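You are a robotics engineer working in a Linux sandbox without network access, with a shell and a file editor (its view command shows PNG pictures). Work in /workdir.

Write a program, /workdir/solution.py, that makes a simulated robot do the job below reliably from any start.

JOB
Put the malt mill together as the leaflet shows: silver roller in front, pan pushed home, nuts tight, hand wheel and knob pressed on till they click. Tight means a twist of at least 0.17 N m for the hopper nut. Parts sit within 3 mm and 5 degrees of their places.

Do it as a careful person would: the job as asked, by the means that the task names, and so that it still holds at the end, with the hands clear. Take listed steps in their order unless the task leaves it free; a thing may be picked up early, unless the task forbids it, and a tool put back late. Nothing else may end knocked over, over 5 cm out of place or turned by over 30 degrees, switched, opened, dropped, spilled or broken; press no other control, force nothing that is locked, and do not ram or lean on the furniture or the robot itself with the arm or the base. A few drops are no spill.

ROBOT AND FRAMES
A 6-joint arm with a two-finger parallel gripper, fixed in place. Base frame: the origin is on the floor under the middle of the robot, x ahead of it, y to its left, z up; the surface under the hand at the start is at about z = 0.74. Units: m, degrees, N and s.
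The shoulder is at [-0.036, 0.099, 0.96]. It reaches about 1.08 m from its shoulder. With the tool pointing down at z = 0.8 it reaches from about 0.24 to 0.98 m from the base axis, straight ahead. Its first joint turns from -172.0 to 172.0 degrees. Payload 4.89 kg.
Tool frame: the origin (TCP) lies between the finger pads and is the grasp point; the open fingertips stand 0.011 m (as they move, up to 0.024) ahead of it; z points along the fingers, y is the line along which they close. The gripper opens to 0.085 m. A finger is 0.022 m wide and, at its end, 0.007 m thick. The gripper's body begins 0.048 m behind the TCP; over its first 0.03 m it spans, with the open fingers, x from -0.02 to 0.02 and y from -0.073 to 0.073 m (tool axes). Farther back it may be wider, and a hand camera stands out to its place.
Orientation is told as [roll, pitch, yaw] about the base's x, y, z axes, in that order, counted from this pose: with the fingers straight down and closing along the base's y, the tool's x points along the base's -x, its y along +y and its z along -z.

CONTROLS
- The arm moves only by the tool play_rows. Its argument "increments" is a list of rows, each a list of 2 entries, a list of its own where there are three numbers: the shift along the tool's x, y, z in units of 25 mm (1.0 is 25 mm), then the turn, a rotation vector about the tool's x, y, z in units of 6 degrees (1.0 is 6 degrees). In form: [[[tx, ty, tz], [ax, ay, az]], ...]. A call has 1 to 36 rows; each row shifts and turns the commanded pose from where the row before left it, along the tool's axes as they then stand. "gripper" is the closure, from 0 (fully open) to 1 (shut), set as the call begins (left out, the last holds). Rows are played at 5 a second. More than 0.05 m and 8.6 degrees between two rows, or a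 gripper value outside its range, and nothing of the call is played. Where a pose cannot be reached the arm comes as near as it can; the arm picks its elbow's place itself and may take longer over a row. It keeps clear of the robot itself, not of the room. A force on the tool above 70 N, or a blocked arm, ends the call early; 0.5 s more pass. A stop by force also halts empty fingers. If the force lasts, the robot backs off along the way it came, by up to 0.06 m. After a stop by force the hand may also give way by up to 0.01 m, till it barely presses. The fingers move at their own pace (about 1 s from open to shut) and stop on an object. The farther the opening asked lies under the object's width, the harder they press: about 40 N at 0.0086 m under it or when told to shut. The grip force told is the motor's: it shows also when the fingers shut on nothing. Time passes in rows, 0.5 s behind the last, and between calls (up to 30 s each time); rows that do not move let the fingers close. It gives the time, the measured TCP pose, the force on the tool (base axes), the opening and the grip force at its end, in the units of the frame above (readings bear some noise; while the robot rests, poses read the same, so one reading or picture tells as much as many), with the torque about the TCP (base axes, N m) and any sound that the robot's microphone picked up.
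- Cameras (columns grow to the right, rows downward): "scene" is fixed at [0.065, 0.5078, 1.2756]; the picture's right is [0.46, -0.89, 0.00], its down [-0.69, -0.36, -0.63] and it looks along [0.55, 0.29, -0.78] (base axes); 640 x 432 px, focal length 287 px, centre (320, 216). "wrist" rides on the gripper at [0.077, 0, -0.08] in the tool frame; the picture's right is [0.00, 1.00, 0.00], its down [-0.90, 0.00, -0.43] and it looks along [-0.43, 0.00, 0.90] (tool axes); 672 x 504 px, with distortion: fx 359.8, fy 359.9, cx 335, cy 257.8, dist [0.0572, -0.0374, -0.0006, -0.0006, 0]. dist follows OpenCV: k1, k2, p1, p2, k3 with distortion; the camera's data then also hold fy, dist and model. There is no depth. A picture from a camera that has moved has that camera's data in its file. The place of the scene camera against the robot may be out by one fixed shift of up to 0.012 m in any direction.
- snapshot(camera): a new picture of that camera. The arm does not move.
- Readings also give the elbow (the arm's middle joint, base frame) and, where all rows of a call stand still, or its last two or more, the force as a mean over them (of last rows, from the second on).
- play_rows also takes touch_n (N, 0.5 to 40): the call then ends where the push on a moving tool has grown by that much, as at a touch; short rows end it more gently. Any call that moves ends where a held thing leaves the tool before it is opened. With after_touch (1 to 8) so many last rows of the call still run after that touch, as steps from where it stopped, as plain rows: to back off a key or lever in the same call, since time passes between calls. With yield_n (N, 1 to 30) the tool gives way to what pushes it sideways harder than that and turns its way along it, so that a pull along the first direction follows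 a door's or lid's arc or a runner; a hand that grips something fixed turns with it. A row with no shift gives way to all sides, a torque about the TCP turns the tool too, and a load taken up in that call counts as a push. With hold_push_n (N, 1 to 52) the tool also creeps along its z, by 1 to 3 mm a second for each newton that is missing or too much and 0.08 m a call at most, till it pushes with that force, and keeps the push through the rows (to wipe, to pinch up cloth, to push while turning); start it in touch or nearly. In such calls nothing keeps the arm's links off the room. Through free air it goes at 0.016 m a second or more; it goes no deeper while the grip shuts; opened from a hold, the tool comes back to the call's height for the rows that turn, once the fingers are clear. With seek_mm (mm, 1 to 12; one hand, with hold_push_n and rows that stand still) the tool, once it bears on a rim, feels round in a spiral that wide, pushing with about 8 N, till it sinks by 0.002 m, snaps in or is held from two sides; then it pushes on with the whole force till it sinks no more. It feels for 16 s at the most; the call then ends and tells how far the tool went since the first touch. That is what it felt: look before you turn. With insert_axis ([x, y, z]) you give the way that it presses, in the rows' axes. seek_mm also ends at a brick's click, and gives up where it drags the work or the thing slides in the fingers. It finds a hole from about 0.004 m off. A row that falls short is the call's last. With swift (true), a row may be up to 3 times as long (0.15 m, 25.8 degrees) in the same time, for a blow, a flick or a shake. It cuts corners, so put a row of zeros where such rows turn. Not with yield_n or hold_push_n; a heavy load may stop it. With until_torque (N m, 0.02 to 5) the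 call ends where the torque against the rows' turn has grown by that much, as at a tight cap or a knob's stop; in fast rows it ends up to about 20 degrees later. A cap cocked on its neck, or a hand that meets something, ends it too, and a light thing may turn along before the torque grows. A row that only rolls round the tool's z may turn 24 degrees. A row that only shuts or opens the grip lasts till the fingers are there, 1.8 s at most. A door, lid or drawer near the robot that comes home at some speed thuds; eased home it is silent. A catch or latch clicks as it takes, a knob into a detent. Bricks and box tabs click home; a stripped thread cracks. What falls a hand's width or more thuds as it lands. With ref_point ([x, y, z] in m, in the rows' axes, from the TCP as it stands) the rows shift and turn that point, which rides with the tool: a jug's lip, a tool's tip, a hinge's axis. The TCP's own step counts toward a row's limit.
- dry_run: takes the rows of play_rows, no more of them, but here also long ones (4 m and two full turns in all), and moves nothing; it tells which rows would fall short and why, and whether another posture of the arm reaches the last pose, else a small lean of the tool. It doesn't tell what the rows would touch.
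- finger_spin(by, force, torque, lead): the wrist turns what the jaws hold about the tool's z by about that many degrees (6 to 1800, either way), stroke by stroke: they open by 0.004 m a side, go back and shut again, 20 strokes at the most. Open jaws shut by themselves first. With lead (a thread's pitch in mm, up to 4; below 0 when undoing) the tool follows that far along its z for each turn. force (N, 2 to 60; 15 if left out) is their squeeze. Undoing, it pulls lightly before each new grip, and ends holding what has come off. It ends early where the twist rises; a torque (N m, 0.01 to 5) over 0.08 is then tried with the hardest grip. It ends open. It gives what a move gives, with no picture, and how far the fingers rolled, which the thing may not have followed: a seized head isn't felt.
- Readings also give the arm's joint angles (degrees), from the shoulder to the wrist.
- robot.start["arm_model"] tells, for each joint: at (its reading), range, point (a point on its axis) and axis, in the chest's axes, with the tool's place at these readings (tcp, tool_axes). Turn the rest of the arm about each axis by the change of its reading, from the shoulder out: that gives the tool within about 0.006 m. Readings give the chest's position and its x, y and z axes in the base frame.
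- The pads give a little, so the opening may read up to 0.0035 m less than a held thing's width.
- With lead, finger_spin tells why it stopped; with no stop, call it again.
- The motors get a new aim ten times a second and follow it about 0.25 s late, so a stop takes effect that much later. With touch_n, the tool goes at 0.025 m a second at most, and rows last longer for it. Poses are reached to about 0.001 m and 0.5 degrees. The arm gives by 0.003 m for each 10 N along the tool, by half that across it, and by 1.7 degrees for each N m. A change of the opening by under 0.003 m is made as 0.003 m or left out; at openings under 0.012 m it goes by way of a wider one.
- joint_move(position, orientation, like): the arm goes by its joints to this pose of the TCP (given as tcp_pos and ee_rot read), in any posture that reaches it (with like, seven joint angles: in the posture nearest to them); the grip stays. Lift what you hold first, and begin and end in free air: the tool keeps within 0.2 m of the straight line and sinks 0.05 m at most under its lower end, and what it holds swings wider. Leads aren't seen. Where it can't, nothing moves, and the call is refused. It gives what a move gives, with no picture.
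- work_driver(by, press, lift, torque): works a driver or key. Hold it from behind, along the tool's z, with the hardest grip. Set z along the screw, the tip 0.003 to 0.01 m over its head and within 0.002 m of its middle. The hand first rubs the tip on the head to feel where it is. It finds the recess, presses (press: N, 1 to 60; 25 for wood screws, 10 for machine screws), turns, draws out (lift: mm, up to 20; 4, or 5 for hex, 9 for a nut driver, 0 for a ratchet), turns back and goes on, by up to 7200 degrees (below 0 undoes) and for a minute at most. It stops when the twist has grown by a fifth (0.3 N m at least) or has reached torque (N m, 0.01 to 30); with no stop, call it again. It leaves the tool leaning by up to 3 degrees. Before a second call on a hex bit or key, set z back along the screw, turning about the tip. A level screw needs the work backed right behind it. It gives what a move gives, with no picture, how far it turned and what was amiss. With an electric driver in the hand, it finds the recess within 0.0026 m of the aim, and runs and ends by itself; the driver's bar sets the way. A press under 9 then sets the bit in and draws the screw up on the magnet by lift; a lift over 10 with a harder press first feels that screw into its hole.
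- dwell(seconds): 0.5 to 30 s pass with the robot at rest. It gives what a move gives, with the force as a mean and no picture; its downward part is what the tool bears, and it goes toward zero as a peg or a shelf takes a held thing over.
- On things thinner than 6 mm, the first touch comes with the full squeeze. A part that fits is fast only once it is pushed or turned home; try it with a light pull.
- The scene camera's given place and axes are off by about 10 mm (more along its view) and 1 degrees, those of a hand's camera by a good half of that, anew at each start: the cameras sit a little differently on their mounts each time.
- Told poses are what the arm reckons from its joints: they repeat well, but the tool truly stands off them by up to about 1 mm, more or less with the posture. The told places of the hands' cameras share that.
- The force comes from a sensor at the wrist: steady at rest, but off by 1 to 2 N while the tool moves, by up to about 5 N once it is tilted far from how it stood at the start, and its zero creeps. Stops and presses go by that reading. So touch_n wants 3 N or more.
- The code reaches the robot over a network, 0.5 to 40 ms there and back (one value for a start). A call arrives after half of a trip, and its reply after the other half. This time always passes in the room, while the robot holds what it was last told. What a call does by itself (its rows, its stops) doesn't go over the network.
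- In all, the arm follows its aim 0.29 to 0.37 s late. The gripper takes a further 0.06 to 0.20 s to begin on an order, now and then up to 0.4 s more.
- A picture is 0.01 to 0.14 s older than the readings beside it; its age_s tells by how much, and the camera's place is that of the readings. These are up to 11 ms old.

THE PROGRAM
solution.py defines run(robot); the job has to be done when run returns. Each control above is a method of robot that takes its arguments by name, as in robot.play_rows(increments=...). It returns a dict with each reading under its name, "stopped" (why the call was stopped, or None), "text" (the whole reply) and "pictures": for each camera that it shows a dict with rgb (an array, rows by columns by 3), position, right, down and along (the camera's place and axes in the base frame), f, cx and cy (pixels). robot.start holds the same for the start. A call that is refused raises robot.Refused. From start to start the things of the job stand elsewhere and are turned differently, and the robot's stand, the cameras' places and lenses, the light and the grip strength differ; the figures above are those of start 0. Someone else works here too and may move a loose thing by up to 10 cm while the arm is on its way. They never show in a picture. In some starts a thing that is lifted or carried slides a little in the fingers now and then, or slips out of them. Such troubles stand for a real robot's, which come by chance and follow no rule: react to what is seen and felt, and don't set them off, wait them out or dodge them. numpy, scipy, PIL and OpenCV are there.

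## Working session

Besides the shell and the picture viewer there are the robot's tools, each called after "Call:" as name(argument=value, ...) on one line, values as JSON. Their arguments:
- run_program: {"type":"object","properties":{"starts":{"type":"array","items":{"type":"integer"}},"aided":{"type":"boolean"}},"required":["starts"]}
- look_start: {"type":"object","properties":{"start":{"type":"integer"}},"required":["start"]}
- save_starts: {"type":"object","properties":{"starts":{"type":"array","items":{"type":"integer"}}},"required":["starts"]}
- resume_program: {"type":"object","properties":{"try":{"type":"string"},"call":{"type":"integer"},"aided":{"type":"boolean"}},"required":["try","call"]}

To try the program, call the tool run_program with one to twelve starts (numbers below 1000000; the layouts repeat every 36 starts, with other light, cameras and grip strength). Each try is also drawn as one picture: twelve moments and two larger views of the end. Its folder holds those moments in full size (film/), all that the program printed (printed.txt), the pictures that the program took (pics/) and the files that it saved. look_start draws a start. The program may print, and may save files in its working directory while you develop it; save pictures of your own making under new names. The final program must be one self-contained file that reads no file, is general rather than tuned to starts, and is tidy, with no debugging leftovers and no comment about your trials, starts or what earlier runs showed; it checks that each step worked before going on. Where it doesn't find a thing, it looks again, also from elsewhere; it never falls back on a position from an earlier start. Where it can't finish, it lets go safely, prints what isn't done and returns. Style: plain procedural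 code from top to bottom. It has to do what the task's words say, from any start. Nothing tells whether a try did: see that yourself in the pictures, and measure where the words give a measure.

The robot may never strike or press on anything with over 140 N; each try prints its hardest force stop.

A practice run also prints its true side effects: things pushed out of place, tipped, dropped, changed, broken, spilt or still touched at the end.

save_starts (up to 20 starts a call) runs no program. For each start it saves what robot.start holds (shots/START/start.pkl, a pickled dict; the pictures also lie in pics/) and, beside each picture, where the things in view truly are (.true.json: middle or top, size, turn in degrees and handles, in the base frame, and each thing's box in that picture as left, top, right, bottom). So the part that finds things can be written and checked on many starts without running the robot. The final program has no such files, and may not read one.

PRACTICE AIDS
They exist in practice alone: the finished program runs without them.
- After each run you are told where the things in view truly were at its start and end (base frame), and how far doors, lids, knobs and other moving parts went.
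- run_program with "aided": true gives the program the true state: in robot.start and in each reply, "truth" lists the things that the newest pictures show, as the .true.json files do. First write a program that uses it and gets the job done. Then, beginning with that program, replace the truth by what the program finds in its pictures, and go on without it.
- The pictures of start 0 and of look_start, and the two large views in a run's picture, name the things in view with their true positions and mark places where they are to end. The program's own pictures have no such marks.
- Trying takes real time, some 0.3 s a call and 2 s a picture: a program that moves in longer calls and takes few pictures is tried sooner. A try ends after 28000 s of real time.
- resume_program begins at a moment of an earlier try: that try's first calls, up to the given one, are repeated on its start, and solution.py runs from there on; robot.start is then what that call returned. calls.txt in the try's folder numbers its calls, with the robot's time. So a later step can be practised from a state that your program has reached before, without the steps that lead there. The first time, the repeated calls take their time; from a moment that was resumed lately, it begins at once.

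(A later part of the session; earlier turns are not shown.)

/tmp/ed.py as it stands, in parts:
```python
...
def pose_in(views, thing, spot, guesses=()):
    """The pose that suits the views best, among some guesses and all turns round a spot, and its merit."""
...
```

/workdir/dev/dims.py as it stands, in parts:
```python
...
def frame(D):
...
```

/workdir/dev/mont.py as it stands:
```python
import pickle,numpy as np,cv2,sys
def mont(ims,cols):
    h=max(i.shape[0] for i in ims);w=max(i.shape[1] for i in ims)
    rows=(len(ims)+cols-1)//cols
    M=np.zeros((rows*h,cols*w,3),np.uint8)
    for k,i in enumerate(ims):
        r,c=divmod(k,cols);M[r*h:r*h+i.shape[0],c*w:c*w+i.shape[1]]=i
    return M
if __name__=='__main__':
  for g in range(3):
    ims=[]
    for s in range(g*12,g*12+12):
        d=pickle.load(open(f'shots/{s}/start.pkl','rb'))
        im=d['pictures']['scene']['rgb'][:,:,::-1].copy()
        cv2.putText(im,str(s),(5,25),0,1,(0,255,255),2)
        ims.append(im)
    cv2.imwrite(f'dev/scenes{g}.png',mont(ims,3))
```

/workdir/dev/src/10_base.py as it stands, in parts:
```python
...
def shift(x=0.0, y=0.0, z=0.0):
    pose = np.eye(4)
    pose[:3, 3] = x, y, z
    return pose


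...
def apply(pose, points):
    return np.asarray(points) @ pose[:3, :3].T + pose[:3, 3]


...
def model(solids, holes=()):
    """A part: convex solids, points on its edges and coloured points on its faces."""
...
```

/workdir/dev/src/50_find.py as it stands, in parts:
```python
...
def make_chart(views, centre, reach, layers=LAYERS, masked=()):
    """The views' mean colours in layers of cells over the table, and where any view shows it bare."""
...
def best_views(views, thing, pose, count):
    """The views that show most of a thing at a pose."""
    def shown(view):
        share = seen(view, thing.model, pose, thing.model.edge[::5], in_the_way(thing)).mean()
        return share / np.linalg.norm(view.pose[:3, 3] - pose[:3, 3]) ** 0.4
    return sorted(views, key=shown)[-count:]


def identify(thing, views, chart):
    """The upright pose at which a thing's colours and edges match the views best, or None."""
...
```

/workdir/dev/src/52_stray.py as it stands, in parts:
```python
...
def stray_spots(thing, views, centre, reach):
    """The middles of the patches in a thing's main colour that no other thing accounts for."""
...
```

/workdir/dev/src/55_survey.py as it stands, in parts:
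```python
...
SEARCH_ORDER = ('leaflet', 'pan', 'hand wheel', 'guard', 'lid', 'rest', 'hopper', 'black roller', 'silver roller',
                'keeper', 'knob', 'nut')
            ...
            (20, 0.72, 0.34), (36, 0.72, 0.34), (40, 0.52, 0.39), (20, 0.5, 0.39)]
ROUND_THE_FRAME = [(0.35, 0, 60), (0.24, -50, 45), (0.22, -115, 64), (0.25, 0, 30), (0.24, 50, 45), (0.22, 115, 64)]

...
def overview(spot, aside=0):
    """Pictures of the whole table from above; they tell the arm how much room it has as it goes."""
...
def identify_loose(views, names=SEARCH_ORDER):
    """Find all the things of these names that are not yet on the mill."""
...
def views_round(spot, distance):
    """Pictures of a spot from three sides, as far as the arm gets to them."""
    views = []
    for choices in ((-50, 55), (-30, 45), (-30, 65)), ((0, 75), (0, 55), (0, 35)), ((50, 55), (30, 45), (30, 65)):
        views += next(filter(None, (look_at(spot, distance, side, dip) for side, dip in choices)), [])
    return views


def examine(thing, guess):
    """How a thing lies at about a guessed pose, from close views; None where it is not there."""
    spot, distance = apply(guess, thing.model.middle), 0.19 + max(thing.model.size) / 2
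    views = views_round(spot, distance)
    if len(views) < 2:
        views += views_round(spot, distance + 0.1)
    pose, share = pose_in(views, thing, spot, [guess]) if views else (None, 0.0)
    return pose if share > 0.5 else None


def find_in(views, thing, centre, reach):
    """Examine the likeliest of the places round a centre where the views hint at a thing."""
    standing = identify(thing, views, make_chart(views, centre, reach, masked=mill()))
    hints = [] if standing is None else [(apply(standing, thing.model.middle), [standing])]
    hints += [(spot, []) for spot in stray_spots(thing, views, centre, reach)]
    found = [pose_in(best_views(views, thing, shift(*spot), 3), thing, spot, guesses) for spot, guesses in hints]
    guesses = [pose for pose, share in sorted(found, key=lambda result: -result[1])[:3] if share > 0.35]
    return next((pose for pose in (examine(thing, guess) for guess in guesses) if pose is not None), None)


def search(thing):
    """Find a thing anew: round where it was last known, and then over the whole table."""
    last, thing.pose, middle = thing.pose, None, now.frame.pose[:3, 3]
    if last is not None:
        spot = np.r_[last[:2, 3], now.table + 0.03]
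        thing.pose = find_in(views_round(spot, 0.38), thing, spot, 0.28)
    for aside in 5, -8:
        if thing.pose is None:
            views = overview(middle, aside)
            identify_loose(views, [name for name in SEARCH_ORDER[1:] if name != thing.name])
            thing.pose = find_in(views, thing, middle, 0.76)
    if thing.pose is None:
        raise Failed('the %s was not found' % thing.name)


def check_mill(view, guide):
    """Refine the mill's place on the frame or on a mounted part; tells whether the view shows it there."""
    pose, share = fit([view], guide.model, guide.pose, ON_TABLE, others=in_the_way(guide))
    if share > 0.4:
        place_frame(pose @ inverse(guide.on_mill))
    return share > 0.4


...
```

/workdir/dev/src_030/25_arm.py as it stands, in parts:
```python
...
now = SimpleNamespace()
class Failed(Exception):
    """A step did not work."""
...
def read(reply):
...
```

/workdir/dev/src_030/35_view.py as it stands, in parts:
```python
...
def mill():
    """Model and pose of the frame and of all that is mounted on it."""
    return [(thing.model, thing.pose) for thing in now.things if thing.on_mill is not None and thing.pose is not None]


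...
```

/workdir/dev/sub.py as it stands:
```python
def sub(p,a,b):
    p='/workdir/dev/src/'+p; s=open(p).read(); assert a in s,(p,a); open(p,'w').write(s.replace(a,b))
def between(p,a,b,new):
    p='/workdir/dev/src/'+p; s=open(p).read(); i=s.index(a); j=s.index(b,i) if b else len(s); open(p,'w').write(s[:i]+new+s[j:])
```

```bash
cd /workdir && cat dev/src/70_steps.py dev/src/80_mount.py dev/dbg.py dev/stress.py
```

```text
# ---------------------------------------------------------------- taking and putting down

def fingers_empty():
    return now.opening < now.grasp.width - 6


def check_hold(view):
    """Follow a slide of the held part in the fingers; the simplest pose that fits the view is taken."""
    held, believed = now.held, now.tool @ now.in_hand
    if fingers_empty():
        raise Failed('the %s slipped out of the fingers' % held.name)
    pose, share = fit([view], held.model, believed, SLIDING, (3, 2, 2), in_the_way(), now.tool)
    LOG('   tight', _m(believed, pose, held), '%.2f' % share)
    for sunk, spread in (0, SLIDING), (4, SLIDING), (8, SLIDING), (12, SLIDING), (None, TILTING):
        if share < 0.8 or sunk is None:
            start = pose if sunk is None else at(z=-sunk) @ believed
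            found = fit([view], held.model, start, spread, (12, 8, 6, 4, 3, 2), in_the_way(), now.tool)
            pose, share = found if found[1] > share + 0.1 else (pose, share)
    LOG('   in hand', _m(believed, pose, held), '%.2f' % share)
    if share < 0.3:
        raise Failed('the %s is not in the fingers as it was taken' % held.name)
    if displacement(held, pose, believed) > (0.8 if share > 0.8 else 1.5) * MM:
        now.in_hand = inverse(now.tool) @ pose


def squeezed(in_hand, grasp):
    """A part's pose in the hand once the pads have centred it and laid it flat."""
    miss = in_hand @ grasp.pose
    return shift(miss[0, 3], 0, miss[2, 3]) @ turn(EY, rotation_vector(miss)[1]) @ inverse(grasp.pose)


def take(thing, plan):
    """Grasp a thing on the table and lift it a little."""
    grasp, thing.pose = plan.grasp, plan.origin
    travel(thing.pose @ grasp.pose @ shift(z=-STAND_OFF), wide_open(grasp))
    pose, share = fit_widely([look()], thing, thing.pose, ON_TABLE)
    if share < 0.4:
        raise Failed('the %s is not where it was' % thing.name)
    thing.pose = pose
    settle(thing.pose @ grasp.pose @ shift(z=-0.04))
    if not feel(0.04 * now.aim[:3, 2], 0.004, 8):
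        raise Failed('the fingers met something on their way to the %s' % thing.name)
    if fit([look()], thing.model, thing.pose, ON_TABLE, (4, 3, 2), in_the_way(thing))[1] < 0.35:
        raise Failed('the %s is not between the fingers' % thing.name)
    set_fingers(grasp.width - 10)
    if abs(now.opening + 1 - grasp.width) > 3.5:
        set_fingers(wide_open(grasp))
        raise Failed('the fingers missed the %s' % thing.name)
    now.held, now.grasp, now.in_hand = thing, grasp, squeezed(inverse(now.tool) @ thing.pose, grasp)
    if not feel(0.025 * EZ, 0.005, 40 if thing is now.frame else 14) and not fingers_empty():
        release()
        raise Failed('the %s is stuck' % thing.name)
    check_hold(look())


def release():
    """Open the fingers and draw them back."""
    now.held.pose, now.held = now.tool @ now.in_hand, None
    set_fingers(ajar(now.grasp))
    nudge(-STAND_OFF * now.aim[:3, 2], 0.015)


def set_down(goal):
    """Put the held thing on the table."""
    thing = now.held
    travel(shift(z=0.03) @ goal @ inverse(now.in_hand))
    feel(-0.038 * EZ, 1.5 * MM, 12 if thing is now.frame else 6)
    release()
    if thing.pose[2, 3] < goal[2, 3] + 0.02:
        thing.pose = goal


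def clear_hand():
    """Get the hand empty and free: what it still holds goes back to where it was taken."""
    if now.held is not None and not fingers_empty():
        try:
            return set_down(now.held.pose)
        except Failed:
            if not fingers_empty():
                feel((now.table - now.tool[2, 3]) * EZ, 0.005, 8)
                return release()
    if now.held is not None:
        now.held.pose, now.held = shift(*now.tool[:2, 3] - now.held.pose[:2, 3]) @ now.held.pose, None
    if now.tool[2, 3] < now.table + 0.25:
        feel(-STAND_OFF * now.aim[:3, 2], 0.01, 12)


def free_spots(thing):
    """A few places on the table within easy reach that have room all round, the best first."""
    others = [other for other in now.things if other is not thing]
    radius, spots = np.linalg.norm(thing.model.size[:2]) / 2, []
    for side in range(-60, 61, 4):
        for reach in np.arange(0.48, 0.81, 0.04):
            spot = polar(outward(now.frame.pose[:3, 3])[0] + side, reach, now.table)[:3, 3]
            room = distance_to(others, np.array([[*spot, radius + 0.04]])) + 0.04
            if room > 0.012 and inside_by(now.outline, spot)[0] > radius + 0.04:
                spots.append((np.linalg.norm(spot - thing.pose[:3, 3]) + abs(reach - 0.66) - 6 * room, spot))
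    chosen = []
    for _, spot in sorted(spots, key=lambda entry: entry[0]):
        if all(np.linalg.norm(spot - other) > 0.09 for other in chosen):
            chosen.append(spot)
    return chosen[:4]


def set_straighter(part, pose):
    """Poses in which to let go of a part so that it settles more upright, the best first.

    The last is the way it lies now. All touch z = 0 under the origin and lean towards -x.
    """
    tilt, found = angle_between(pose[:3, 2], EZ), []
    for side in [heading(pose[:3, 2])] if tilt < 170 else heading(pose[:3, 0]) + np.arange(0, 360, 90):
        for left in [angle for angle in (0, 20, 45, 70, 90, 110, 135) if angle < tilt - 25] + [tilt]:
            turned = turn(EY, tilt - left) @ turn(EZ, 180 - side) @ shift(*-apply(pose, part.face.mean(axis=0))) @ pose
            corners = apply(turned, part.corners)
            feet = corners[corners[:, 2] < corners[:, 2].min() + MM]
            if feet[:, 0].min() < 0 or left == tilt:
                found.append((left, shift(z=-corners[:, 2].min()) @ turned))
    return [pose for _, pose in sorted(found, key=lambda entry: entry[0])]


def plan_shift(part, seats):
    """A move that brings a part nearer to being taken for fitting: upright, in free space and in reach."""
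    origins = [part.pose @ same for same in part.alike]
    lying = max(origins, key=lambda pose: pose[2, 2])
    holds = [(grasp, *easiest_pose(part, origins, grasp, wide_open(grasp))) for grasp in part.shifting]
    holds = sorted((hold for hold in holds if hold[2] is not None), key=lambda hold: hold[0].cost + hold[1])
    spots = free_spots(part)
    for rest in set_straighter(part.model, lying) if holds else ():
        for spot in spots:
            yaws = range(0, 360, 30) if rest[2, 2] > 0.99 else range(-90, 91, 30)
            places = [shift(*spot) @ turn(EZ, outward(spot)[0] + yaw) @ rest for yaw in yaws]
            if seats and rest[2, 2] > 0.99:
                places = [place for place in places if best_grasp(part, part.fitting, place, seats) is not None]
            for grasp, _, origin in holds if places else ():
                goal = easiest_pose(part, [place @ inverse(lying) @ origin for place in places], grasp, ajar(grasp))[1]
                if goal is not None:
                    return SimpleNamespace(grasp=grasp, origin=origin, goal=goal)
    raise Failed('the hand cannot get at the %s' % part.name)


def move_aside(part, seats=()):
    """Put a part on a free spot of the table, as upright as the hand can set it."""
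    plan = plan_shift(part, seats)
    take(part, plan)
    set_down(plan.goal)
    search(part)


def fetch(part):
    """Take a part so that it can be fitted, after moving or righting it if need be; gives its seat."""
    seats = [now.frame.pose @ seat for seat in part.seats]
    for _ in range(6):
        plan = best_grasp(part, part.fitting, part.pose, seats)
        LOG('plan', part.name, None if plan is None else _r(plan.cost, 2))
        if plan is not None:
            take(part, plan)
            return inverse(now.frame.pose) @ plan.goal
        move_aside(part, seats)
    raise Failed('the %s cannot be taken for fitting' % part.name)


# ---------------------------------------------------------------- fitting the parts

HOVER = {'black roller': 42, 'silver roller': 42, 'keeper': 30, 'hopper': 22, 'guard': 40, 'lid': 14}
THREAD, STROKE = 6.0, 25
# Twists in N m: the aim, and what will do where the fingers slide round the nut before that.
TIGHT, TIGHT_ENOUGH = 0.3, 0.22


def guide_for(part):
    """What a part is lined up with."""
    return next(other for other in now.things if other.name == ('hopper' if part.name in ('guard', 'lid') else 'frame'))


def line_up(seat, offset):
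    """Bring the held part to an offset (mm) from its seat, looking at it and at the mill."""
    travel(now.frame.pose @ at(*offset) @ seat @ inverse(now.in_hand))
    for _ in range(3):
        view = look()
        if not check_mill(view, guide_for(now.held)):
            raise Failed('the mill is not where it was')
        check_hold(view)
        goal = now.frame.pose @ at(*offset) @ seat @ inverse(now.in_hand)
        correction = gap(goal, now.tool)[0]
        settle(goal)
        if correction < 5 * MM:
            break


def way_to_seat(seat):
    """What the held part lacks of its seat, in mm along the frame's axes."""
    held = inverse(now.frame.pose) @ now.tool @ now.in_hand
    return (apply(seat, now.held.model.middle) - apply(held, now.held.model.middle)) / MM


def feed(way, step=1.0, force=8):
    """Shift the tool by millimetres along the frame's axes until it presses on something."""
    through = feel(now.frame.pose[:3, :3] @ np.array(way) * MM, step * MM, force)
    if now.held is not None and fingers_empty():
        raise Failed('the %s slipped out of the fingers' % now.held.name)
    return through


def seek(direction):
    """Let a part that bears on a rim feel round for its way in, along a direction of the frame."""
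    axis = now.aim[:3, :3].T @ now.frame.pose[:3, :3] @ direction
    play([], rest=2, seek_mm=3, hold_push_n=10, insert_axis=axis.tolist())
    now.aim = now.tool


def insert(seat, direction, hover, short=0.0, force=12):
    """Bring the held part along a direction of the frame to its seat, or to so many mm short of it."""
    for _ in range(3):
        line_up(seat, -hover * direction)
        for seeking in False, True:
            if seeking:
                seek(direction)
            feed(direction * (way_to_seat(seat) @ direction - short + 3), force=force)
            LOG('way', _r(way_to_seat(seat)))
            if way_to_seat(seat) @ direction < short + (2.2 if seeking else 1.5):
                return
        feed(direction * (way_to_seat(seat) @ direction - hover), 2, 15)
    raise Failed('the %s does not go on to its seat' % now.held.name)


def slide_in_pan(seat):
    """Lower the pan between the cheeks, just short of the back wall, and push it home."""
    for _ in range(3):
        line_up(seat, (0, -12, 112))
        if feed((0, 0, -80), 4, 12):
            feed((0, 0, -38))
        LOG('way', _r(way_to_seat(seat)))
        if way_to_seat(seat)[2] > -6:
            feed((0, 17, 0), force=9)
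            LOG('way', _r(way_to_seat(seat)))
            if way_to_seat(seat)[1] < 3:
                return
        feed((0, way_to_seat(seat)[1] - 12, 0), 2, 15)
        feed((0, 0, way_to_seat(seat)[2] + 112), 4, 15)
    raise Failed('the pan does not go home')


def press_on(seat):
    """Press the knob or the hand wheel on to its shaft till it clicks."""
    inward, now.heard = -seat[:3, 2], ''
    insert(seat, inward, 22, force=10)
    for force in 13, 17:
        if 'snap' not in now.heard:
            feed(7 * inward, 0.7, force)
    if 'snap' not in now.heard:
        feed(-22 * inward, 2, 15)
        raise Failed('the %s does not click' % now.held.name)


def twist_felt(poses):
    """The twist about the tool's axis at the end of a move."""
    play(poses)
    return -now.torque @ now.tool[:3, 2]


def wrench(start):
    """One slow stroke with a firm grip, ending once the nut is tight; gives the twist that it came to."""
    zero, twists, most = np.mean([twist_felt([start]) for _ in range(4)]), [0.0, 0.0], 0.0
    set_fingers(0)
    for angle in range(3, 2 * STROKE, 3):
        twists.append(twist_felt([start @ turn(EZ, angle)]) - zero)
        most = max(most, np.mean(twists[-3:]))
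        if most >= TIGHT:
            break
    LOG('twists', _r(twists, 2))
    return most


def screw_down(seat):
    """Set a nut on its stud, run it down in strokes that clear the hopper, and tighten it."""
    insert(seat, -EZ, 20, THREAD, force=5)
    loose, light, snug, twists = closure(ajar(now.grasp)), closure(now.grasp.width - 4), False, []
    set_fingers(ajar(now.grasp))
    settle(now.frame.pose @ at(z=THREAD - 1) @ seat @ inverse(now.grasp.pose @ now.in_hand) @ now.grasp.pose)
    start, end = now.aim @ turn(EZ, -STROKE), now.aim @ turn(EZ, STROKE)
    for _ in range(75):
        play([now.aim] + line(now.aim, start, angle=12.5), gripper=loose)
        if not snug:
            snug = not play([start] + line(start, end, angle=12.5), gripper=light, until_torque=0.15)
            continue
        twists.append(wrench(start))
        snug = twists[-1] > 0.06
        if twists[-1] >= TIGHT or sum(twist > TIGHT_ENOUGH for twist in twists) == 3:
            set_fingers(ajar(now.grasp))
            move(start @ turn(EZ, STROKE))
            return
    release()
    raise Failed('the nut does not come tight')


def is_seated(part):
    """Whether pictures show a part on its seat; where the first leaves doubt, it looks from other sides."""
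    views = [look()]
    check_mill(views[0], guide_for(part))
    pose, share = fit(views, part.model, part.pose, ON_SEAT, (4, 3, 2), in_the_way(part))
    LOG('seated', part.name, _m(part.pose, pose, part), '%.2f' % share)
    if share > 0.7 and displacement(part, pose, part.pose) < 2 * MM:
        return True
    views += views_round(apply(part.pose, part.model.middle), 0.25)
    pose, share = fit(views, part.model, part.pose, ON_SEAT, (4, 3, 2), in_the_way(part))
    other, other_share = fit_widely(views, part, pose, ANYHOW)
    LOG('examined', part.name, len(views), _m(part.pose, pose, part), '%.2f' % share, _m(part.pose, other, part), '%.2f' % other_share)
    pose, share = (other, other_share) if other_share > share + 0.05 else (pose, share)
    return share > 0.35 and displacement(part, pose, part.pose) < 3 * MM


def mount_part(part):
    seat = fetch(part)
    if part.name == 'pan':
        slide_in_pan(seat)
    elif part.name == 'nut':
        screw_down(seat)
    elif part.name in HOVER:
        insert(seat, -EZ, HOVER[part.name])
    else:
        press_on(seat)
    release()
    part.on_mill, part.pose = seat, now.frame.pose @ seat
    if not is_seated(part):
        part.on_mill = None
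        raise Failed('the %s is not on its seat' % part.name)


# ---------------------------------------------------------------- the job

ATTEMPTS = 12


def persist(step, thing):
    """Do a step; after a mishap, free the hand, find the mill and the thing again and try anew."""
    for attempt in range(ATTEMPTS):
        try:
            if attempt:
                clear_hand()
                find_mill()
            if thing.pose is None or (attempt and thing is not now.frame):
                search(thing)
            return step(thing)
        except Failed as trouble:
            print('Attempt %d with the %s: %s.' % (attempt + 1, thing.name, trouble))
            LOG('TROUBLE', thing.name, _r(apply(inverse(now.frame.pose), now.tool[:3, 3]) / MM, 0), str(trouble).replace('the arm was stopped on its way: stopped', ''))
    raise Failed('no attempt with the %s worked' % thing.name)


def withdraw():
    """Leave the hand empty, open and well above the table."""
    try:
        if now.held is not None or now.tool[2, 3] < now.table + 0.1:
            clear_hand()
        travel(polar(outward(now.tool[:3, 3])[0], 0.48, now.table + 0.36) @ FINGERS_DOWN)
        set_fingers(FULL_OPENING)
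    except (Failed, now.robot.Refused) as trouble:
        print('The hand stays where it is: %s.' % trouble)


def run(robot):
    now.robot, now.heard, now.held, now.views, now.chance = robot, '', None, [], np.random.default_rng(0)
    now.table, now.tint, now.outline, now.room, now.mount, now.zoom = TABLE_HEIGHT, None, None, None, np.eye(4), 1.0
    now.frame, now.parts, now.rest = mill_frame(), mill_parts(), new_thing('rest', rest_model(), HALF_TURNS)
    now.things = [now.frame] + now.parts + [now.rest, new_thing('leaflet', leaflet_model())]
    read(robot.start)
    now.aim = now.tool
    try:
        survey()
        persist(face_frame, now.frame)
        for part in now.parts:
            persist(mount_part, part)
        print('The mill is assembled.')
    except (Failed, robot.Refused) as trouble:
        print('Stopped: %s.' % trouble)
        print('Not fitted: %s.' % ', '.join(part.name for part in now.parts if part.on_mill is None))
    withdraw()


import pickle as _pk, time as _tm, re as _re
_log=open('log.txt','w',buffering=1); _vf=open('views.pkl','wb')
def LOG(*a): print('%6.1f'%now.reply['time_s'],*a,file=_log)
def _r(x,n=1): return np.round(np.asarray(x,float),n).tolist()
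def _d(a,b):
    d=inverse(a)@b; return _r(np.r_[d[:3,3]/MM,rotation_vector(d)])
def _m(a,b,t):
    m=shift(*t.model.middle); return _d(a@m,b@m)
def _state():
    return dict(calls=now.robot.n,aim=now.aim,tool=now.tool,opening=now.opening,mount=now.mount,zoom=now.zoom,table=now.table,room=now.room,outline=now.outline,tint=now.tint,
        held=None if now.held is None else ([t is now.held for t in now.things].index(True),now.in_hand,now.grasp.pose,now.grasp.width),things=[(t.pose,t.on_mill) for t in now.things])
class _Rob:
    def __init__(s,r): s.r=r; s.start=r.start; s.Refused=r.Refused; s.n=0
    def __getattr__(s,k):
        def f(**a):
            o=getattr(s.r,k)(**a); s.n+=1
            if k=='snapshot':
                p=o['pictures'][a['camera']]
                _pk.dump(dict(_state(),pic={x:y for x,y in p.items() if x!='rgb'},truth=o.get('truth')),_vf); _vf.flush()
                LOG('#%d'%s.n,'look')
            else:
                opts={x:y for x,y in a.items() if x!='increments'}
                extra={x:y for x,y in o.items() if x not in ('stopped','text','time_s','tcp_pos','ee_rot','force','torque','grip_width','finger_force','joint angles','elbow',"joints allow a turn about the tool's z of",'mean force','truth','pictures','chest position','chest axes') and not x.startswith('stopped')}
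                if (opts and (set(opts)-{'gripper','until_torque'})) or o.get('stopped') or extra:
                    print('%6.1f'%o['time_s'],'#%d'%s.n,len(a.get('increments',[])),{x:(_r(y,2) if not isinstance(y,bool) else y) for x,y in opts.items()},'F',_r(o['force']),'w',round(o['grip_width']*1e3,1),_short(o.get('stopped')),extra or '',file=_log)
            return o
        return f
_fit=fit
def fit(views,part,pose,spread,*a,**k):
    p,s=_fit(views,part,pose,spread,*a,**k)
    if spread is ON_TABLE:
        t=[t for t in now.things if t.model is part][0]; LOG('   fit',t.name,_m(pose,p,t),'%.2f'%s)
    return p,s
def _wrap(name):
    g=globals()[name]
    def f(*a,**k):
        LOG('>',name,*[x.name for x in a if hasattr(x,'name')],'#%d'%now.robot.n,'cpu %.0f'%_tm.process_time())
        if name in('mount_part','face_frame'): _pk.dump(_state(),open('state_%d.pkl'%now.robot.n,'wb'))
        return g(*a,**k)
    globals()[name]=f
for _n in 'take release set_down line_up mount_part face_frame search find_mill clear_hand plan_shift seek withdraw examine'.split(): _wrap(_n)
_said=set()
def _short(t):
    if not t: return ''
    k=_re.sub(r'[-\d.]+','',t)
    if k in _said: return t[:18]+t[22:45]
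    _said.add(k); return t
def _restore(robot,path):
    now.robot, now.heard, now.held, now.views = robot, '', None, []
    now.frame, now.parts, now.rest = mill_frame(), mill_parts(), new_thing('rest', rest_model(), HALF_TURNS)
    now.things = [now.frame] + now.parts + [now.rest, new_thing('leaflet', leaflet_model())]
    now.chance=np.random.default_rng(0); read(robot.start); d=_pk.load(open(path,'rb'))
    for k in 'aim mount zoom table room outline tint'.split(): setattr(now,k,d[k])
    for t,(p,o) in zip(now.things,d['things']): t.pose,t.on_mill=p,o
    robot.n=d['calls']
_run=run
def run(robot):
    _run(_Rob(robot))
    LOG('END cpu %.0f'%_tm.process_time(),'#%d'%now.robot.n,'mount',_d(np.eye(4),now.mount),'%.4f %.4f'%(now.zoom,now.table))

# dev only: lets parts fall on purpose to exercise the recovery
_travel=travel; _dropped=[]; _rng=None
def travel(goal, opening=None):
    global _rng
    if _rng is None: _rng=np.random.default_rng(int(abs(now.robot.start['tcp_pos'][0])*1e4)+SEED)
    h=now.held
    if h is not None and h is not now.frame and not any(h is d for d in _dropped):
        _dropped.append(h)
        legs=route(goal,now.opening,0.016) or route(goal,now.opening,0.006)
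        if legs and _rng.random()<RATE:
            poses=[now.aim]
            for leg in legs:
                if len(leg) > 1 or not np.allclose(poses[-1], leg[0], atol=1e-5): poses += thinned(poses[-1], leg) + [leg[-1]] * 2
            cut=int(_rng.integers(2,max(3,min(len(poses)-3,16))))
            if play(poses[1:cut]):
                play(poses[cut:cut+4],gripper=closure(now.grasp.width+10))
                set_fingers(max(now.grasp.width-10,0))
            LOG('DROP',h.name,cut,len(poses))
            raise Failed('dropped')
    return _travel(goal,opening)
_search=search
def search(thing):
    _search(thing)
    T=now.robot.r.snapshot(camera='wrist').get('truth') if False else None
    LOG('FOUND',thing.name,_r(apply(inverse(now.frame.pose)@thing.pose,thing.model.middle)/MM,0),'tilt %.0f'%min(angle_between((thing.pose@s)[:3,2],EZ) for s in thing.alike))
_ps=plan_shift
def plan_shift(part,seats):
    p=_ps(part,seats); LOG('SHIFT',part.name,'w',p.grasp.width,'to tilt %.0f'%min(angle_between((p.goal@s)[:3,2],EZ) for s in part.alike)); return p
SEED,RATE=0,0.6
```

```bash
cd /workdir; cat dev/t16.py dev/load.py dev/ssum.sh dev/sum.sh dev/sub.py; ls runs | tail -15
```

```text
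# first search after each drop, on its coarse views
exec(open('/workdir/dev/load.py').read())
import re
for run in sorted(glob.glob('/workdir/runs/%s*'%sys.argv[1]))[int(sys.argv[2])::2]:
    V=runviews(run.split('/')[-1]);T=open(run+'/log.txt').read()
    for seg in T.split(' DROP ')[1:]:
        name=re.match(r'([a-z ]+) \d',seg).group(1);s=seg.split('> search')[1]
        ks=[int(x) for x in re.findall(r'#(\d+) look',s.split('> examine')[0])[:3]]
        views=[getview(V,k) for k in ks]
        t=[t for t in now.things if t.name==name and t.pose is None][0]
        c=on_table(views[len(views)//2],views[0].centre[None],0.03)[0];t0=time.time()
        standing=identify(t,views,make_chart(views,c,0.28,masked=mill()))
        hints=[(apply(p,t.model.middle),[p]) for p in (standing,now.frame.pose@t.seats[0]) if p is not None]+[(sp,[]) for sp in stray_spots(t,views,c,0.28)]
        R=sorted((pose_in(views,t,*h) for h in hints),key=lambda r:-r[1])
        pos=lambda p:_r(apply(inverse(now.frame.pose)@p,t.model.middle)/MM,0)
        U=[]
        for p,m in R:
            if m>0 and all(np.linalg.norm(np.array(pos(p))-pos(q))>15 for q,_ in U): U.append((p,m))
        old=re.search(r'FOUND [a-z ]+ (\[.*\])',s)
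        print((run.split('_')[-1][5:]+' '+name+' '+' '.join('%.2f%s'%(m,pos(p)) for p,m in U[:2])+' old '+(old.group(1) if old else '-')+' %.0fs'%(time.time()-t0)).replace('.0,',',').replace('.0]',']').replace(', ',' '),flush=True)
import glob,pickle,time,sys
sys.path.insert(0,'/workdir/dev')
for f in sorted(glob.glob('/workdir/dev/src/*.py')): exec(compile(open(f).read(),f,'exec'))
from mont import mont
def L(p): return pickle.load(open(p,'rb'))
def loadview(p,own=False):
    d=L(p);v=make_view(d['pic']);v.rgb=d['pic']['rgb'];v.tool=d['tool'];v.hand=[(hand_model(round(d['opening'])),d['tool'])];v.truth=d.get('truth');v.d=d
    if own: now.mount,now.zoom=d['mount'],d['zoom']
    mount(v);return v
def draw(view,items,s=1,pad=15,gain=1.3,size=None,full=False,others=()):
    px=np.vstack([project(view,apply(p,visible_edges(view,m,p,others)[0])) for m,p in items]+[np.zeros((0,2))])
    if full or not len(px): x0,y0,x1,y1=0,0,672,504
    else: x0,y0=np.maximum(px.min(0)-pad,0).astype(int);x1,y1=(px.max(0)+pad).astype(int)
    im=view.rgb[y0:y1,x0:x1,::-1]
    if size: s=size/max(im.shape[:2])
    im=cv2.resize(np.clip(im*gain,0,255).astype(np.uint8),None,fx=s,fy=s,interpolation=cv2.INTER_CUBIC if s>1 else cv2.INTER_AREA)
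    for u,v in (px-[x0,y0]+0.5)*s-0.5: cv2.circle(im,(int(u*16),int(v*16)),12 if s>1.5 else 6,(255,0,255),-1,cv2.LINE_AA,4)
    return im
now.things,now.held,now.room,now.table,now.mount,now.zoom=[],None,None,0.74,np.eye(4),1.0
def state(path):
    now.frame,now.parts=mill_frame(),mill_parts()
    now.things=[now.frame]+now.parts+[new_thing('rest',rest_model()),new_thing('leaflet',leaflet_model())]
    d=L(glob.glob('/workdir/runs/'+path)[0]); now.aim,now.mount,now.zoom,now.table,now.room=[d[k] for k in('aim','mount','zoom','table','room')]; now.tool=now.aim; now.opening=85
    for t,(p,o) in zip(now.things,d['things']): t.pose,t.on_mill=p,o
np.set_printoptions(precision=3,suppress=True,linewidth=160)
VERB=False;now.chance=np.random.default_rng(0)
def LOG(*a):
    if VERB: print(*a)
def _r(x,n=1): return np.round(np.asarray(x,float),n).tolist()
_NAMES={'mill frame':'frame','grist pan':'pan','drive roller':'silver roller','idle roller':'black roller','bearing keeper':'keeper','malt hopper':'hopper','finger guard':'guard','hopper lid':'lid','hopper nut':'nut','hand wheel':'hand wheel','roller knob':'knob','roller rest':'rest'}
def _truth_pose(t):
    n=_NAMES[t['name']];p=shift(t['centre'][0],t['centre'][1],0.74)@turn(EZ,t['yaw'])
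    if n=='pan': p=p@at(0,12.75)
    if 'roller' in n: p=p@turn(EZ,90 if 'silver' in n else -90)@at(-10.7,0,6)
    return n,p
def fresh():
    now.frame,now.parts=mill_frame(),mill_parts()
    now.things=[now.frame]+now.parts+[new_thing('rest',rest_model(),HALF_TURNS),new_thing('leaflet',leaflet_model())]
    now.held,now.room,now.table,now.mount,now.zoom=None,None,0.74,np.eye(4),1.0
    now.rest=now.things[-2]; now.heard=''; now.outline=None
def _d(a,b):
    d=inverse(a)@b; return _r(np.r_[d[:3,3]/MM,rotation_vector(d)])
def _m(a,b,t):
    m=shift(*t.model.middle); return _d(a@m,b@m)
def runviews(run):
    folder=sorted(glob.glob('/workdir/runs/%s*'%run))[0];V={}
    with open(folder+'/views.pkl','rb') as f:
        while True:
            try: d=pickle.load(f)
            except Exception: break
            d['folder']=folder;V[d['calls']]=d
    pics=sorted(glob.glob(folder+'/pics/*_wrist.png'),key=lambda p:int(p.split('/')[-1].split('_')[0]))[1:]
    for d,p in zip(list(V.values())[::-1],pics[::-1]): d['png']=p
    fresh();return V
def setstate(d):
    for k in 'aim tool opening mount zoom table room outline tint'.split(): setattr(now,k,d[k])
    for t,(p,o) in zip(now.things,d['things']): t.pose,t.on_mill=p,o
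    now.held=None
    if d['held']:
        now.held,now.in_hand=now.things[d['held'][0]],d['held'][1];now.grasp=SimpleNamespace(pose=d['held'][2],width=d['held'][3])
def getview(V,k,state=True):
    k=min(c for c in V if c>=k);d=V[k]
    if state: setstate(d)
    rgb=cv2.imread(d['png'])[:,:,::-1].copy();v=make_view(dict(d['pic'],rgb=rgb));v.rgb=rgb;v.d=d
    v.hand=[(hand_model(round(d['opening'])),d['tool'])]
    if d['held']: v.hand.append((now.things[d['held'][0]].model,d['tool']@d['held'][1]))
    mount(v);return v
#!/bin/bash
# ssum.sh RUN : compact story of each try
for r in /workdir/runs/$1*; do echo "== $(basename $r | cut -d_ -f2) $(grep END $r/log.txt | cut -c1-28) $(grep -E 'Stopped|assembled|Error' $r/printed.txt | tail -1)"
grep -E 'TROUBLE|FOUND|SHIFT|> seek|crack|examined|DROP' $r/log.txt | grep -v 'dropped$' | cut -c8- | sed -E 's/, / /g; s/\.0([] ])/\1/g; s/ in row [0-9]+: the held thing left.*/LEFT/; s/^FOUND [a-z ]+/@/; s/^SHIFT [a-z ]+ w/sh/; s/ to tilt /->/; s/ tilt /t/; s/TROUBLE ([a-z ]+) \[[^]]*\]/!\1:/; s/^DROP ([a-z ]+) .*/\n\1/; s/ cpu.*//; s/^examined ([a-z ]+) [0-9] \[[^]]*\] ([0-9.]+) \[[^]]*\]/ex \1 \2/' | tr '\n' '|' | sed 's/||/\n/g; s/|/ /g' | sed -E "s/![a-z ]+: the hand cannot get at the [a-z]+( roller| wheel)?/NOGET/g" | cut -c1-${W:-420}; echo; done
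#!/bin/bash
# sum.sh RUN : short summary of each try
for r in /workdir/runs/$1*; do echo "== $(basename $r) $(grep END $r/log.txt | cut -c1-40)"
grep -E 'TROUBLE|plan_shift|> seek|out of reach|crack|thud' $r/log.txt | sed 's/, / /g' | cut -c1-${W:-130}
awk '/seated/{n=split($0,a,/[][]/); split(a[2],v,/, /); d=sqrt(v[1]^2+v[2]^2+v[3]^2); if(d>2.0||a[3]+0<0.6) print}' $r/log.txt | sed 's/, / /g'
done
def sub(p,a,b):
    p='/workdir/dev/src/'+p; s=open(p).read(); assert a in s,(p,a); open(p,'w').write(s.replace(a,b))
def between(p,a,b,new):
    p='/workdir/dev/src/'+p; s=open(p).read(); i=s.index(a); j=s.index(b,i) if b else len(s); open(p,'w').write(s[:i]+new+s[j:])
030_start22
030_start23
030_start24
031_start14
031_start16
031_start17
031_start25
031_start26
031_start28
031_start29
031_start31
031_start32
031_start33
031_start34
031_start35
```

```bash
cd /workdir && cat > /tmp/p.py <<'EOF'
exec(open('dev/sub.py').read())
between('55_survey.py','def examine(','def check_mill(','''def examine(thing, guess):
    """How a thing lies at about a guessed pose, from close views, and the merit of that pose."""
    spot, distance = apply(guess, thing.model.middle), 0.19 + max(thing.model.size) / 2
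    views = views_round(spot, distance)
    if len(views) < 2:
        views += views_round(spot, distance + 0.1)
    return pose_in(views, thing, spot, [guess]) if views else (None, 0.0)


def hints_in(views, thing, centre, reach):
    """The few likeliest poses of a thing round a centre: standing, on its seat or lying anyhow."""
    guesses = [identify(thing, views, make_chart(views, centre, reach, masked=mill()))]
    guesses += [now.frame.pose @ seat for seat in thing.seats[:1]]
    places = [(apply(pose, thing.model.middle), [pose]) for pose in guesses if pose is not None]
    places += [(spot, []) for spot in stray_spots(thing, views, centre, reach)]
    found = [pose_in(best_views(views, thing, shift(*spot), 3), thing, spot, poses) for spot, poses in places]
    hints = []
    for pose, merit in sorted(found, key=lambda result: -result[1]):
        if merit > 0.5 and all(np.linalg.norm(apply(pose - other, thing.model.middle)) > 0.02 for other in hints):
            hints.append(pose)
    return hints[:3]


def search(thing):
    """Find a thing anew: round where it was last known and, while doubt is left, over the whole table."""
    last, thing.pose, best = thing.pose, None, (None, PLAUSIBLE)
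    for aside in [5, -8] if last is None else [None, 5, -8]:
        if aside is None:
            centre, reach = np.r_[last[:2, 3], now.table + 0.03], 0.28
            views = views_round(centre, 0.38)
        else:
            centre, reach = now.frame.pose[:3, 3], 0.76
            views = overview(centre, aside)
            identify_loose(views, [name for name in SEARCH_ORDER[1:] if name != thing.name])
        for hint in hints_in(views, thing, centre, reach) if views else ():
            if best[1] < CONVINCING:
                best = max(best, examine(thing, hint), key=lambda found: found[1])
        if best[1] >= CONVINCING or (best[0] is not None and aside is not None):
            thing.pose = best[0]
            return
    raise Failed('the %s was not found' % thing.name)


''')
sub('55_survey.py',"ROUND_THE_FRAME =","PLAUSIBLE, CONVINCING = 0.6, 0.95\nROUND_THE_FRAME =")
EOF
python3 /tmp/p.py; W=700 dev/ssum.sh 031 | awk '/== start(17|28|31|33|35)/{p=1} /== start(14|16|25|26|29|32|34)/{p=0} p'
```

```text
== start17 3320.0 END cpu 346 #1434 mou Stopped: no attempt with the knob worked.
 pan @[-192 -189 21]t0
black roller @[231 4 22]t0
silver roller @[170 -126 21]t10
keeper @[-64 -187 16]t0 !keeper: LEFT @[-77 -231 12]t90 sh 68->20 @[-189 -138 16]t0
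keeper @[64 -0 106]t0
hopper @[-242 37 37]t0 sh 25->0
nut @[-129 -18 12]t0 sh 25->0 @[-187 -23 12]t0
guard @[-400 -151 12]t0 > seek #756
knob @[-280 89 13]t90 sh 28->20 !knob: LEFT @[-245 -17 14]t0 > seek #852 > seek #864 > seek #876 !knob: the knob does not go on to its seat @[-244 -19 14]t0 > seek #917 > seek #929 > seek #941 !knob: the knob does not go on to its seat @[-244 -18 14]t0 > seek #981 > seek #991 > seek #1001 !knob: the knob does not go on to its seat @[-243 -19 14]t0 > seek #1041 > seek #1052 > seek #1062 !knob: the knob does not go on to its seat @[-244 -18 14]t0 > seek #1101 > seek #1111 > seek #1121 !knob: the knob does not go on to its seat @[-244 -19 14]t0 > seek #1161 > seek #1171 > seek #1181 !knob: the knob does not go on to its seat @[-243 -19 14]t0 > seek #1218 > seek #1228 > seek #1239 !knob: the kno

== start28  735.4 END cpu 282 #285 moun Stopped: no attempt with the black roller worked.
 pan @[-163 -132 21]t0 ex pan 0.52 0.67
black roller @[278 125 15]t0 NOGET @[278 125 15]t0 NOGET @[278 125 15]t0 NOGET @[278 125 15]t0 NOGET @[278 125 15]t0 NOGET @[278 125 15]t0 NOGET @[278 125 16]t0 NOGET @[278 125 15]t0 NOGET @[278 125 15]t0 NOGET @[278 125 15]t0 NOGET @[278 125 15]t0 NOGET 

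== start31  666.7 END cpu 259 #252 moun Stopped: no attempt with the black roller worked.
 black roller @[225 62 17]t7 NOGET @[225 62 17]t7 NOGET @[225 62 18]t7 NOGET @[225 62 17]t7 NOGET @[225 62 18]t7 NOGET @[225 62 17]t8 NOGET @[225 62 17]t7 NOGET @[225 62 18]t8 NOGET @[225 62 18]t8 NOGET @[225 62 17]t8 NOGET @[269 294 82]t3 NOGET 

== start33 1902.3 END cpu 995 #690 moun Stopped: no attempt with the hopper worked.
ex pan 0.62 0.66 ex black roller 0.54 0.52
silver roller @[224 -73 22]t11
keeper @[82 -190 14]t0
keeper @[63 0 106]t1
hopper @[-18 285 16]t113 NOGET @[36 294 66]t123 NOGET @[262 337 78]t135 NOGET @[315 367 67]t68 NOGET @[73 300 61]t32 NOGET @[303 364 68]t150 NOGET @[290 334 71]t22 NOGET @[48 288 51]t169 NOGET @[292 349 72]t137 NOGET !hopper: the hopper was not found !hopper: the hopper was not found 

== start35 1903.9 END cpu 335 #912 moun The mill is assembled.
 black roller @[212 4 16]t0
keeper @[-39 -18 128]t0 !keeper: the keeper is not between the fingers @[200 -55 15]t0
hopper @[-206 97 36]t0 !nut: the nut is not in the fingers as it was taken @[64 -59 24]t178 sh 25->136 @[145 -181 12]t179 sh 25->138 @[161 -178 12]t179 sh 25->137 @[443 -205 12]t179 sh 25->137 @[447 -202 12]t179 sh 25->179 @[436 -196 12]t179 sh 25->90 @[519 63 22]t50 !nut: the nut cannot be taken for fitting @[439 -193 13]t89 sh 25->20 @[434 -186 13]t0 > seek #638
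guard @[-376 24 12]t0
knob @[-185 118 14]t89 sh 28->0 @[-188 -61 13]t0 
```

```bash
cd /workdir && cat dev/show.py dev/crop.py | head -60; grep -nE 'knob|look' runs/031_start17/log.txt | awk -F'#' '{print}' | sed -n '/DROP knob/,$p' | head -60 | cut -c1-170
```

```text
# usage: show.py run call1 call2 ... [-n names] : draws believed models over views
exec(open('/workdir/dev/load.py').read())
import argparse
ap=argparse.ArgumentParser();ap.add_argument('run');ap.add_argument('k',nargs='+',type=int);ap.add_argument('-n',default='');ap.add_argument('-s',type=float,default=1);ap.add_argument('-c',type=int,default=2);ap.add_argument('--crop',default='');ap.add_argument('--raw',action='store_true');ap.add_argument('-g',type=float,default=1.2)
a=ap.parse_args()
V=runviews(a.run);ims=[]
for k in a.k:
    v=getview(V,k)
    items=[(t.model,t.pose) for t in now.things if t.pose is not None and (not a.n or t.name in a.n.split(',')) and t is not now.held]
    if now.held: items.append((now.held.model,now.tool@now.in_hand))
    im=draw(v,[] if a.raw else items,s=a.s,full=True,others=in_the_way(),gain=a.g)
    if a.crop:
        x0,y0,x1,y1=[int(int(x)*a.s) for x in a.crop.split(',')];im=im[y0:y1,x0:x1].copy()
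    cv2.putText(im,str(v.d['calls']),(5,20),0,.7,(0,255,255),2);ims.append(im)
cv2.imwrite('/workdir/dev/v.png',mont(ims,min(a.c,len(ims))))
# usage: crop.py run x,y,z half_px scale call... : crops round a base point
exec(open('/workdir/dev/load.py').read())
V=runviews(sys.argv[1]);p=np.array([float(x) for x in sys.argv[2].split(',')]);h=int(sys.argv[3]);s=float(sys.argv[4]);ims=[]
for k in sys.argv[5:]:
    v=getview(V,int(k));u,w=project(v,p[None])[0].astype(int)
    im=cv2.copyMakeBorder(v.rgb[:,:,::-1],h,h,h,h,0)[max(w,0):w+2*h,max(u,0):u+2*h]
    if im.shape[:2]!=(2*h,2*h): continue
    im=cv2.resize(np.clip(im*1.3,0,255).astype(np.uint8),None,fx=s,fy=s,interpolation=cv2.INTER_CUBIC)
    cv2.putText(im,str(v.d['calls']),(5,20),0,.7,(0,255,255),2);ims.append(im)
cv2.imwrite('/workdir/dev/v.png',mont(ims,min(4,len(ims))))
973:1580.7 DROP knob 10 29
974:1580.7 TROUBLE knob [-211.0, -28.0, 98.0] dropped
978:1591.5 #795 look
980:1591.5 > search knob #795 cpu 261
981:1594.4 #797 look
982:1597.3 #799 look
983:1600.1 #801 look
984:1600.1        knob 0.57 0.65 [312.0, 780.0, 736.0] 5
985:1600.1    fit knob [-0.7, -2.1, -0.2, -0.0, -0.0, 0.0] 0.46
986:1600.1       stray knob [313.0, 778.0, 750.0] 0.89
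987:1600.1       poses knob [0.97, 0.97, 0.96, 0.96, 0.91] 0.97 [311.0, 776.0, 753.0] tilt 89
988:1600.1       poses knob [0.98, 0.97, 0.96, 0.92, 0.91] 0.97 [311.0, 776.0, 753.0] tilt 89
989:1600.1 > examine knob #801 cpu 264
990:1607.7 #803 look
991:1610.4 #805 look
992:1613.2 #807 look
993:1613.2       poses knob [0.85, 0.84, 0.83, 0.75, 0.48] 0.87 [311.0, 776.0, 754.0] tilt 90
994:1613.2 FOUND knob [-280.0, 89.0, 13.0] tilt 90
995:1613.2 > mount_part knob #807 cpu 266
996:1613.2 plan knob None
997:1613.2 > plan_shift knob #807 cpu 266
998:1613.2 SHIFT knob w 28 to tilt 20
999:1613.2 > take knob #807 cpu 277
1000:1633.0 #809 look
1001:1633.0    fit knob [-0.1, -0.2, 0.3, 0.6, -0.0, -0.0] 0.93
1003:1639.3 #814 look
1004:1639.3    fit knob [-0.1, -0.1, 0.3, -0.3, 0.0, 0.0] 0.86
1006:1642.7 #817 look
1011:1644.3 TROUBLE knob [-281.0, 95.0, 129.0]  in row 5: the held thing left the tool; the commanded pose is now the measured one
1015:1659.4 #823 look
1017:1659.4 > search knob #823 cpu 277
1018:1662.7 #825 look
1019:1665.4 #827 look
1020:1668.1 #829 look
1021:1668.1        knob 0.78 0.78 [274.0, 671.0, 741.0] -1
1022:1668.1    fit knob [0.0, 0.0, 0.4, -0.0, -0.0, -0.0] 0.73
1023:1668.1       stray knob [274.0, 669.0, 750.0] 0.82
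1024:1668.1       poses knob [0.99, 0.99, 0.99, 0.78, 0.78] 0.99 [274.0, 671.0, 752.0] tilt 180
1025:1668.1    fit knob [-0.0, 0.0, 0.4, 0.0, 0.0, 0.0] 0.73
1026:1668.1       poses knob [0.99, 0.99, 0.99, 0.77, 0.77] 1.00 [274.0, 671.0, 752.0] tilt 180
1027:1668.1    fit knob [-0.0, 0.0, 0.4, 0.0, 0.0, 0.0] 0.73
1028:1668.1 > examine knob #829 cpu 281
1029:1676.0 #831 look
1030:1678.7 #833 look
1031:1681.5 #835 look
1032:1681.5       poses knob [0.91, 0.91, 0.89, 0.73, 0.73] 0.90 [274.0, 671.0, 753.0] tilt 180
1033:1681.5    fit knob [-0.1, 0.1, 0.7, -0.0, -0.0, 0.0] 0.70
1034:1681.5 FOUND knob [-245.0, -17.0, 14.0] tilt 0
1035:1681.5 > mount_part knob #835 cpu 282
1036:1681.5 plan knob 2.37
1037:1681.5 > take knob #835 cpu 282
1038:1688.9 #837 look
1039:1688.9    fit knob [0.0, -0.5, 0.1, -0.0, -0.0, 0.0] 0.68
1040:1688.9    fit knob [-0.5, 1.7, 0.1, -0.0, -0.0, -0.0] 0.68
1041:1688.9    fit knob [1.2, 0.8, -0.0, 0.0, -0.0, 0.0] 0.32
1042:1688.9    fit knob [-1.1, -0.1, -0.0, -0.0, 0.0, -0.0] 0.16
1043:1688.9    fit knob [-0.7, -0.0, -0.0, -0.0, -0.0, -0.0] 0.25
1044:1688.9    fit knob [-1.0, 0.1, -0.0, 0.0, 0.0, -0.0] 0.48
1045:1688.9    fit knob [2.7, -0.6, 0.0, 0.0, -0.0, 0.1] 0.17
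1046:1688.9    fit knob [-0.7, 0.1, 0.0, 0.0, -0.0, 0.5] 0.17
```

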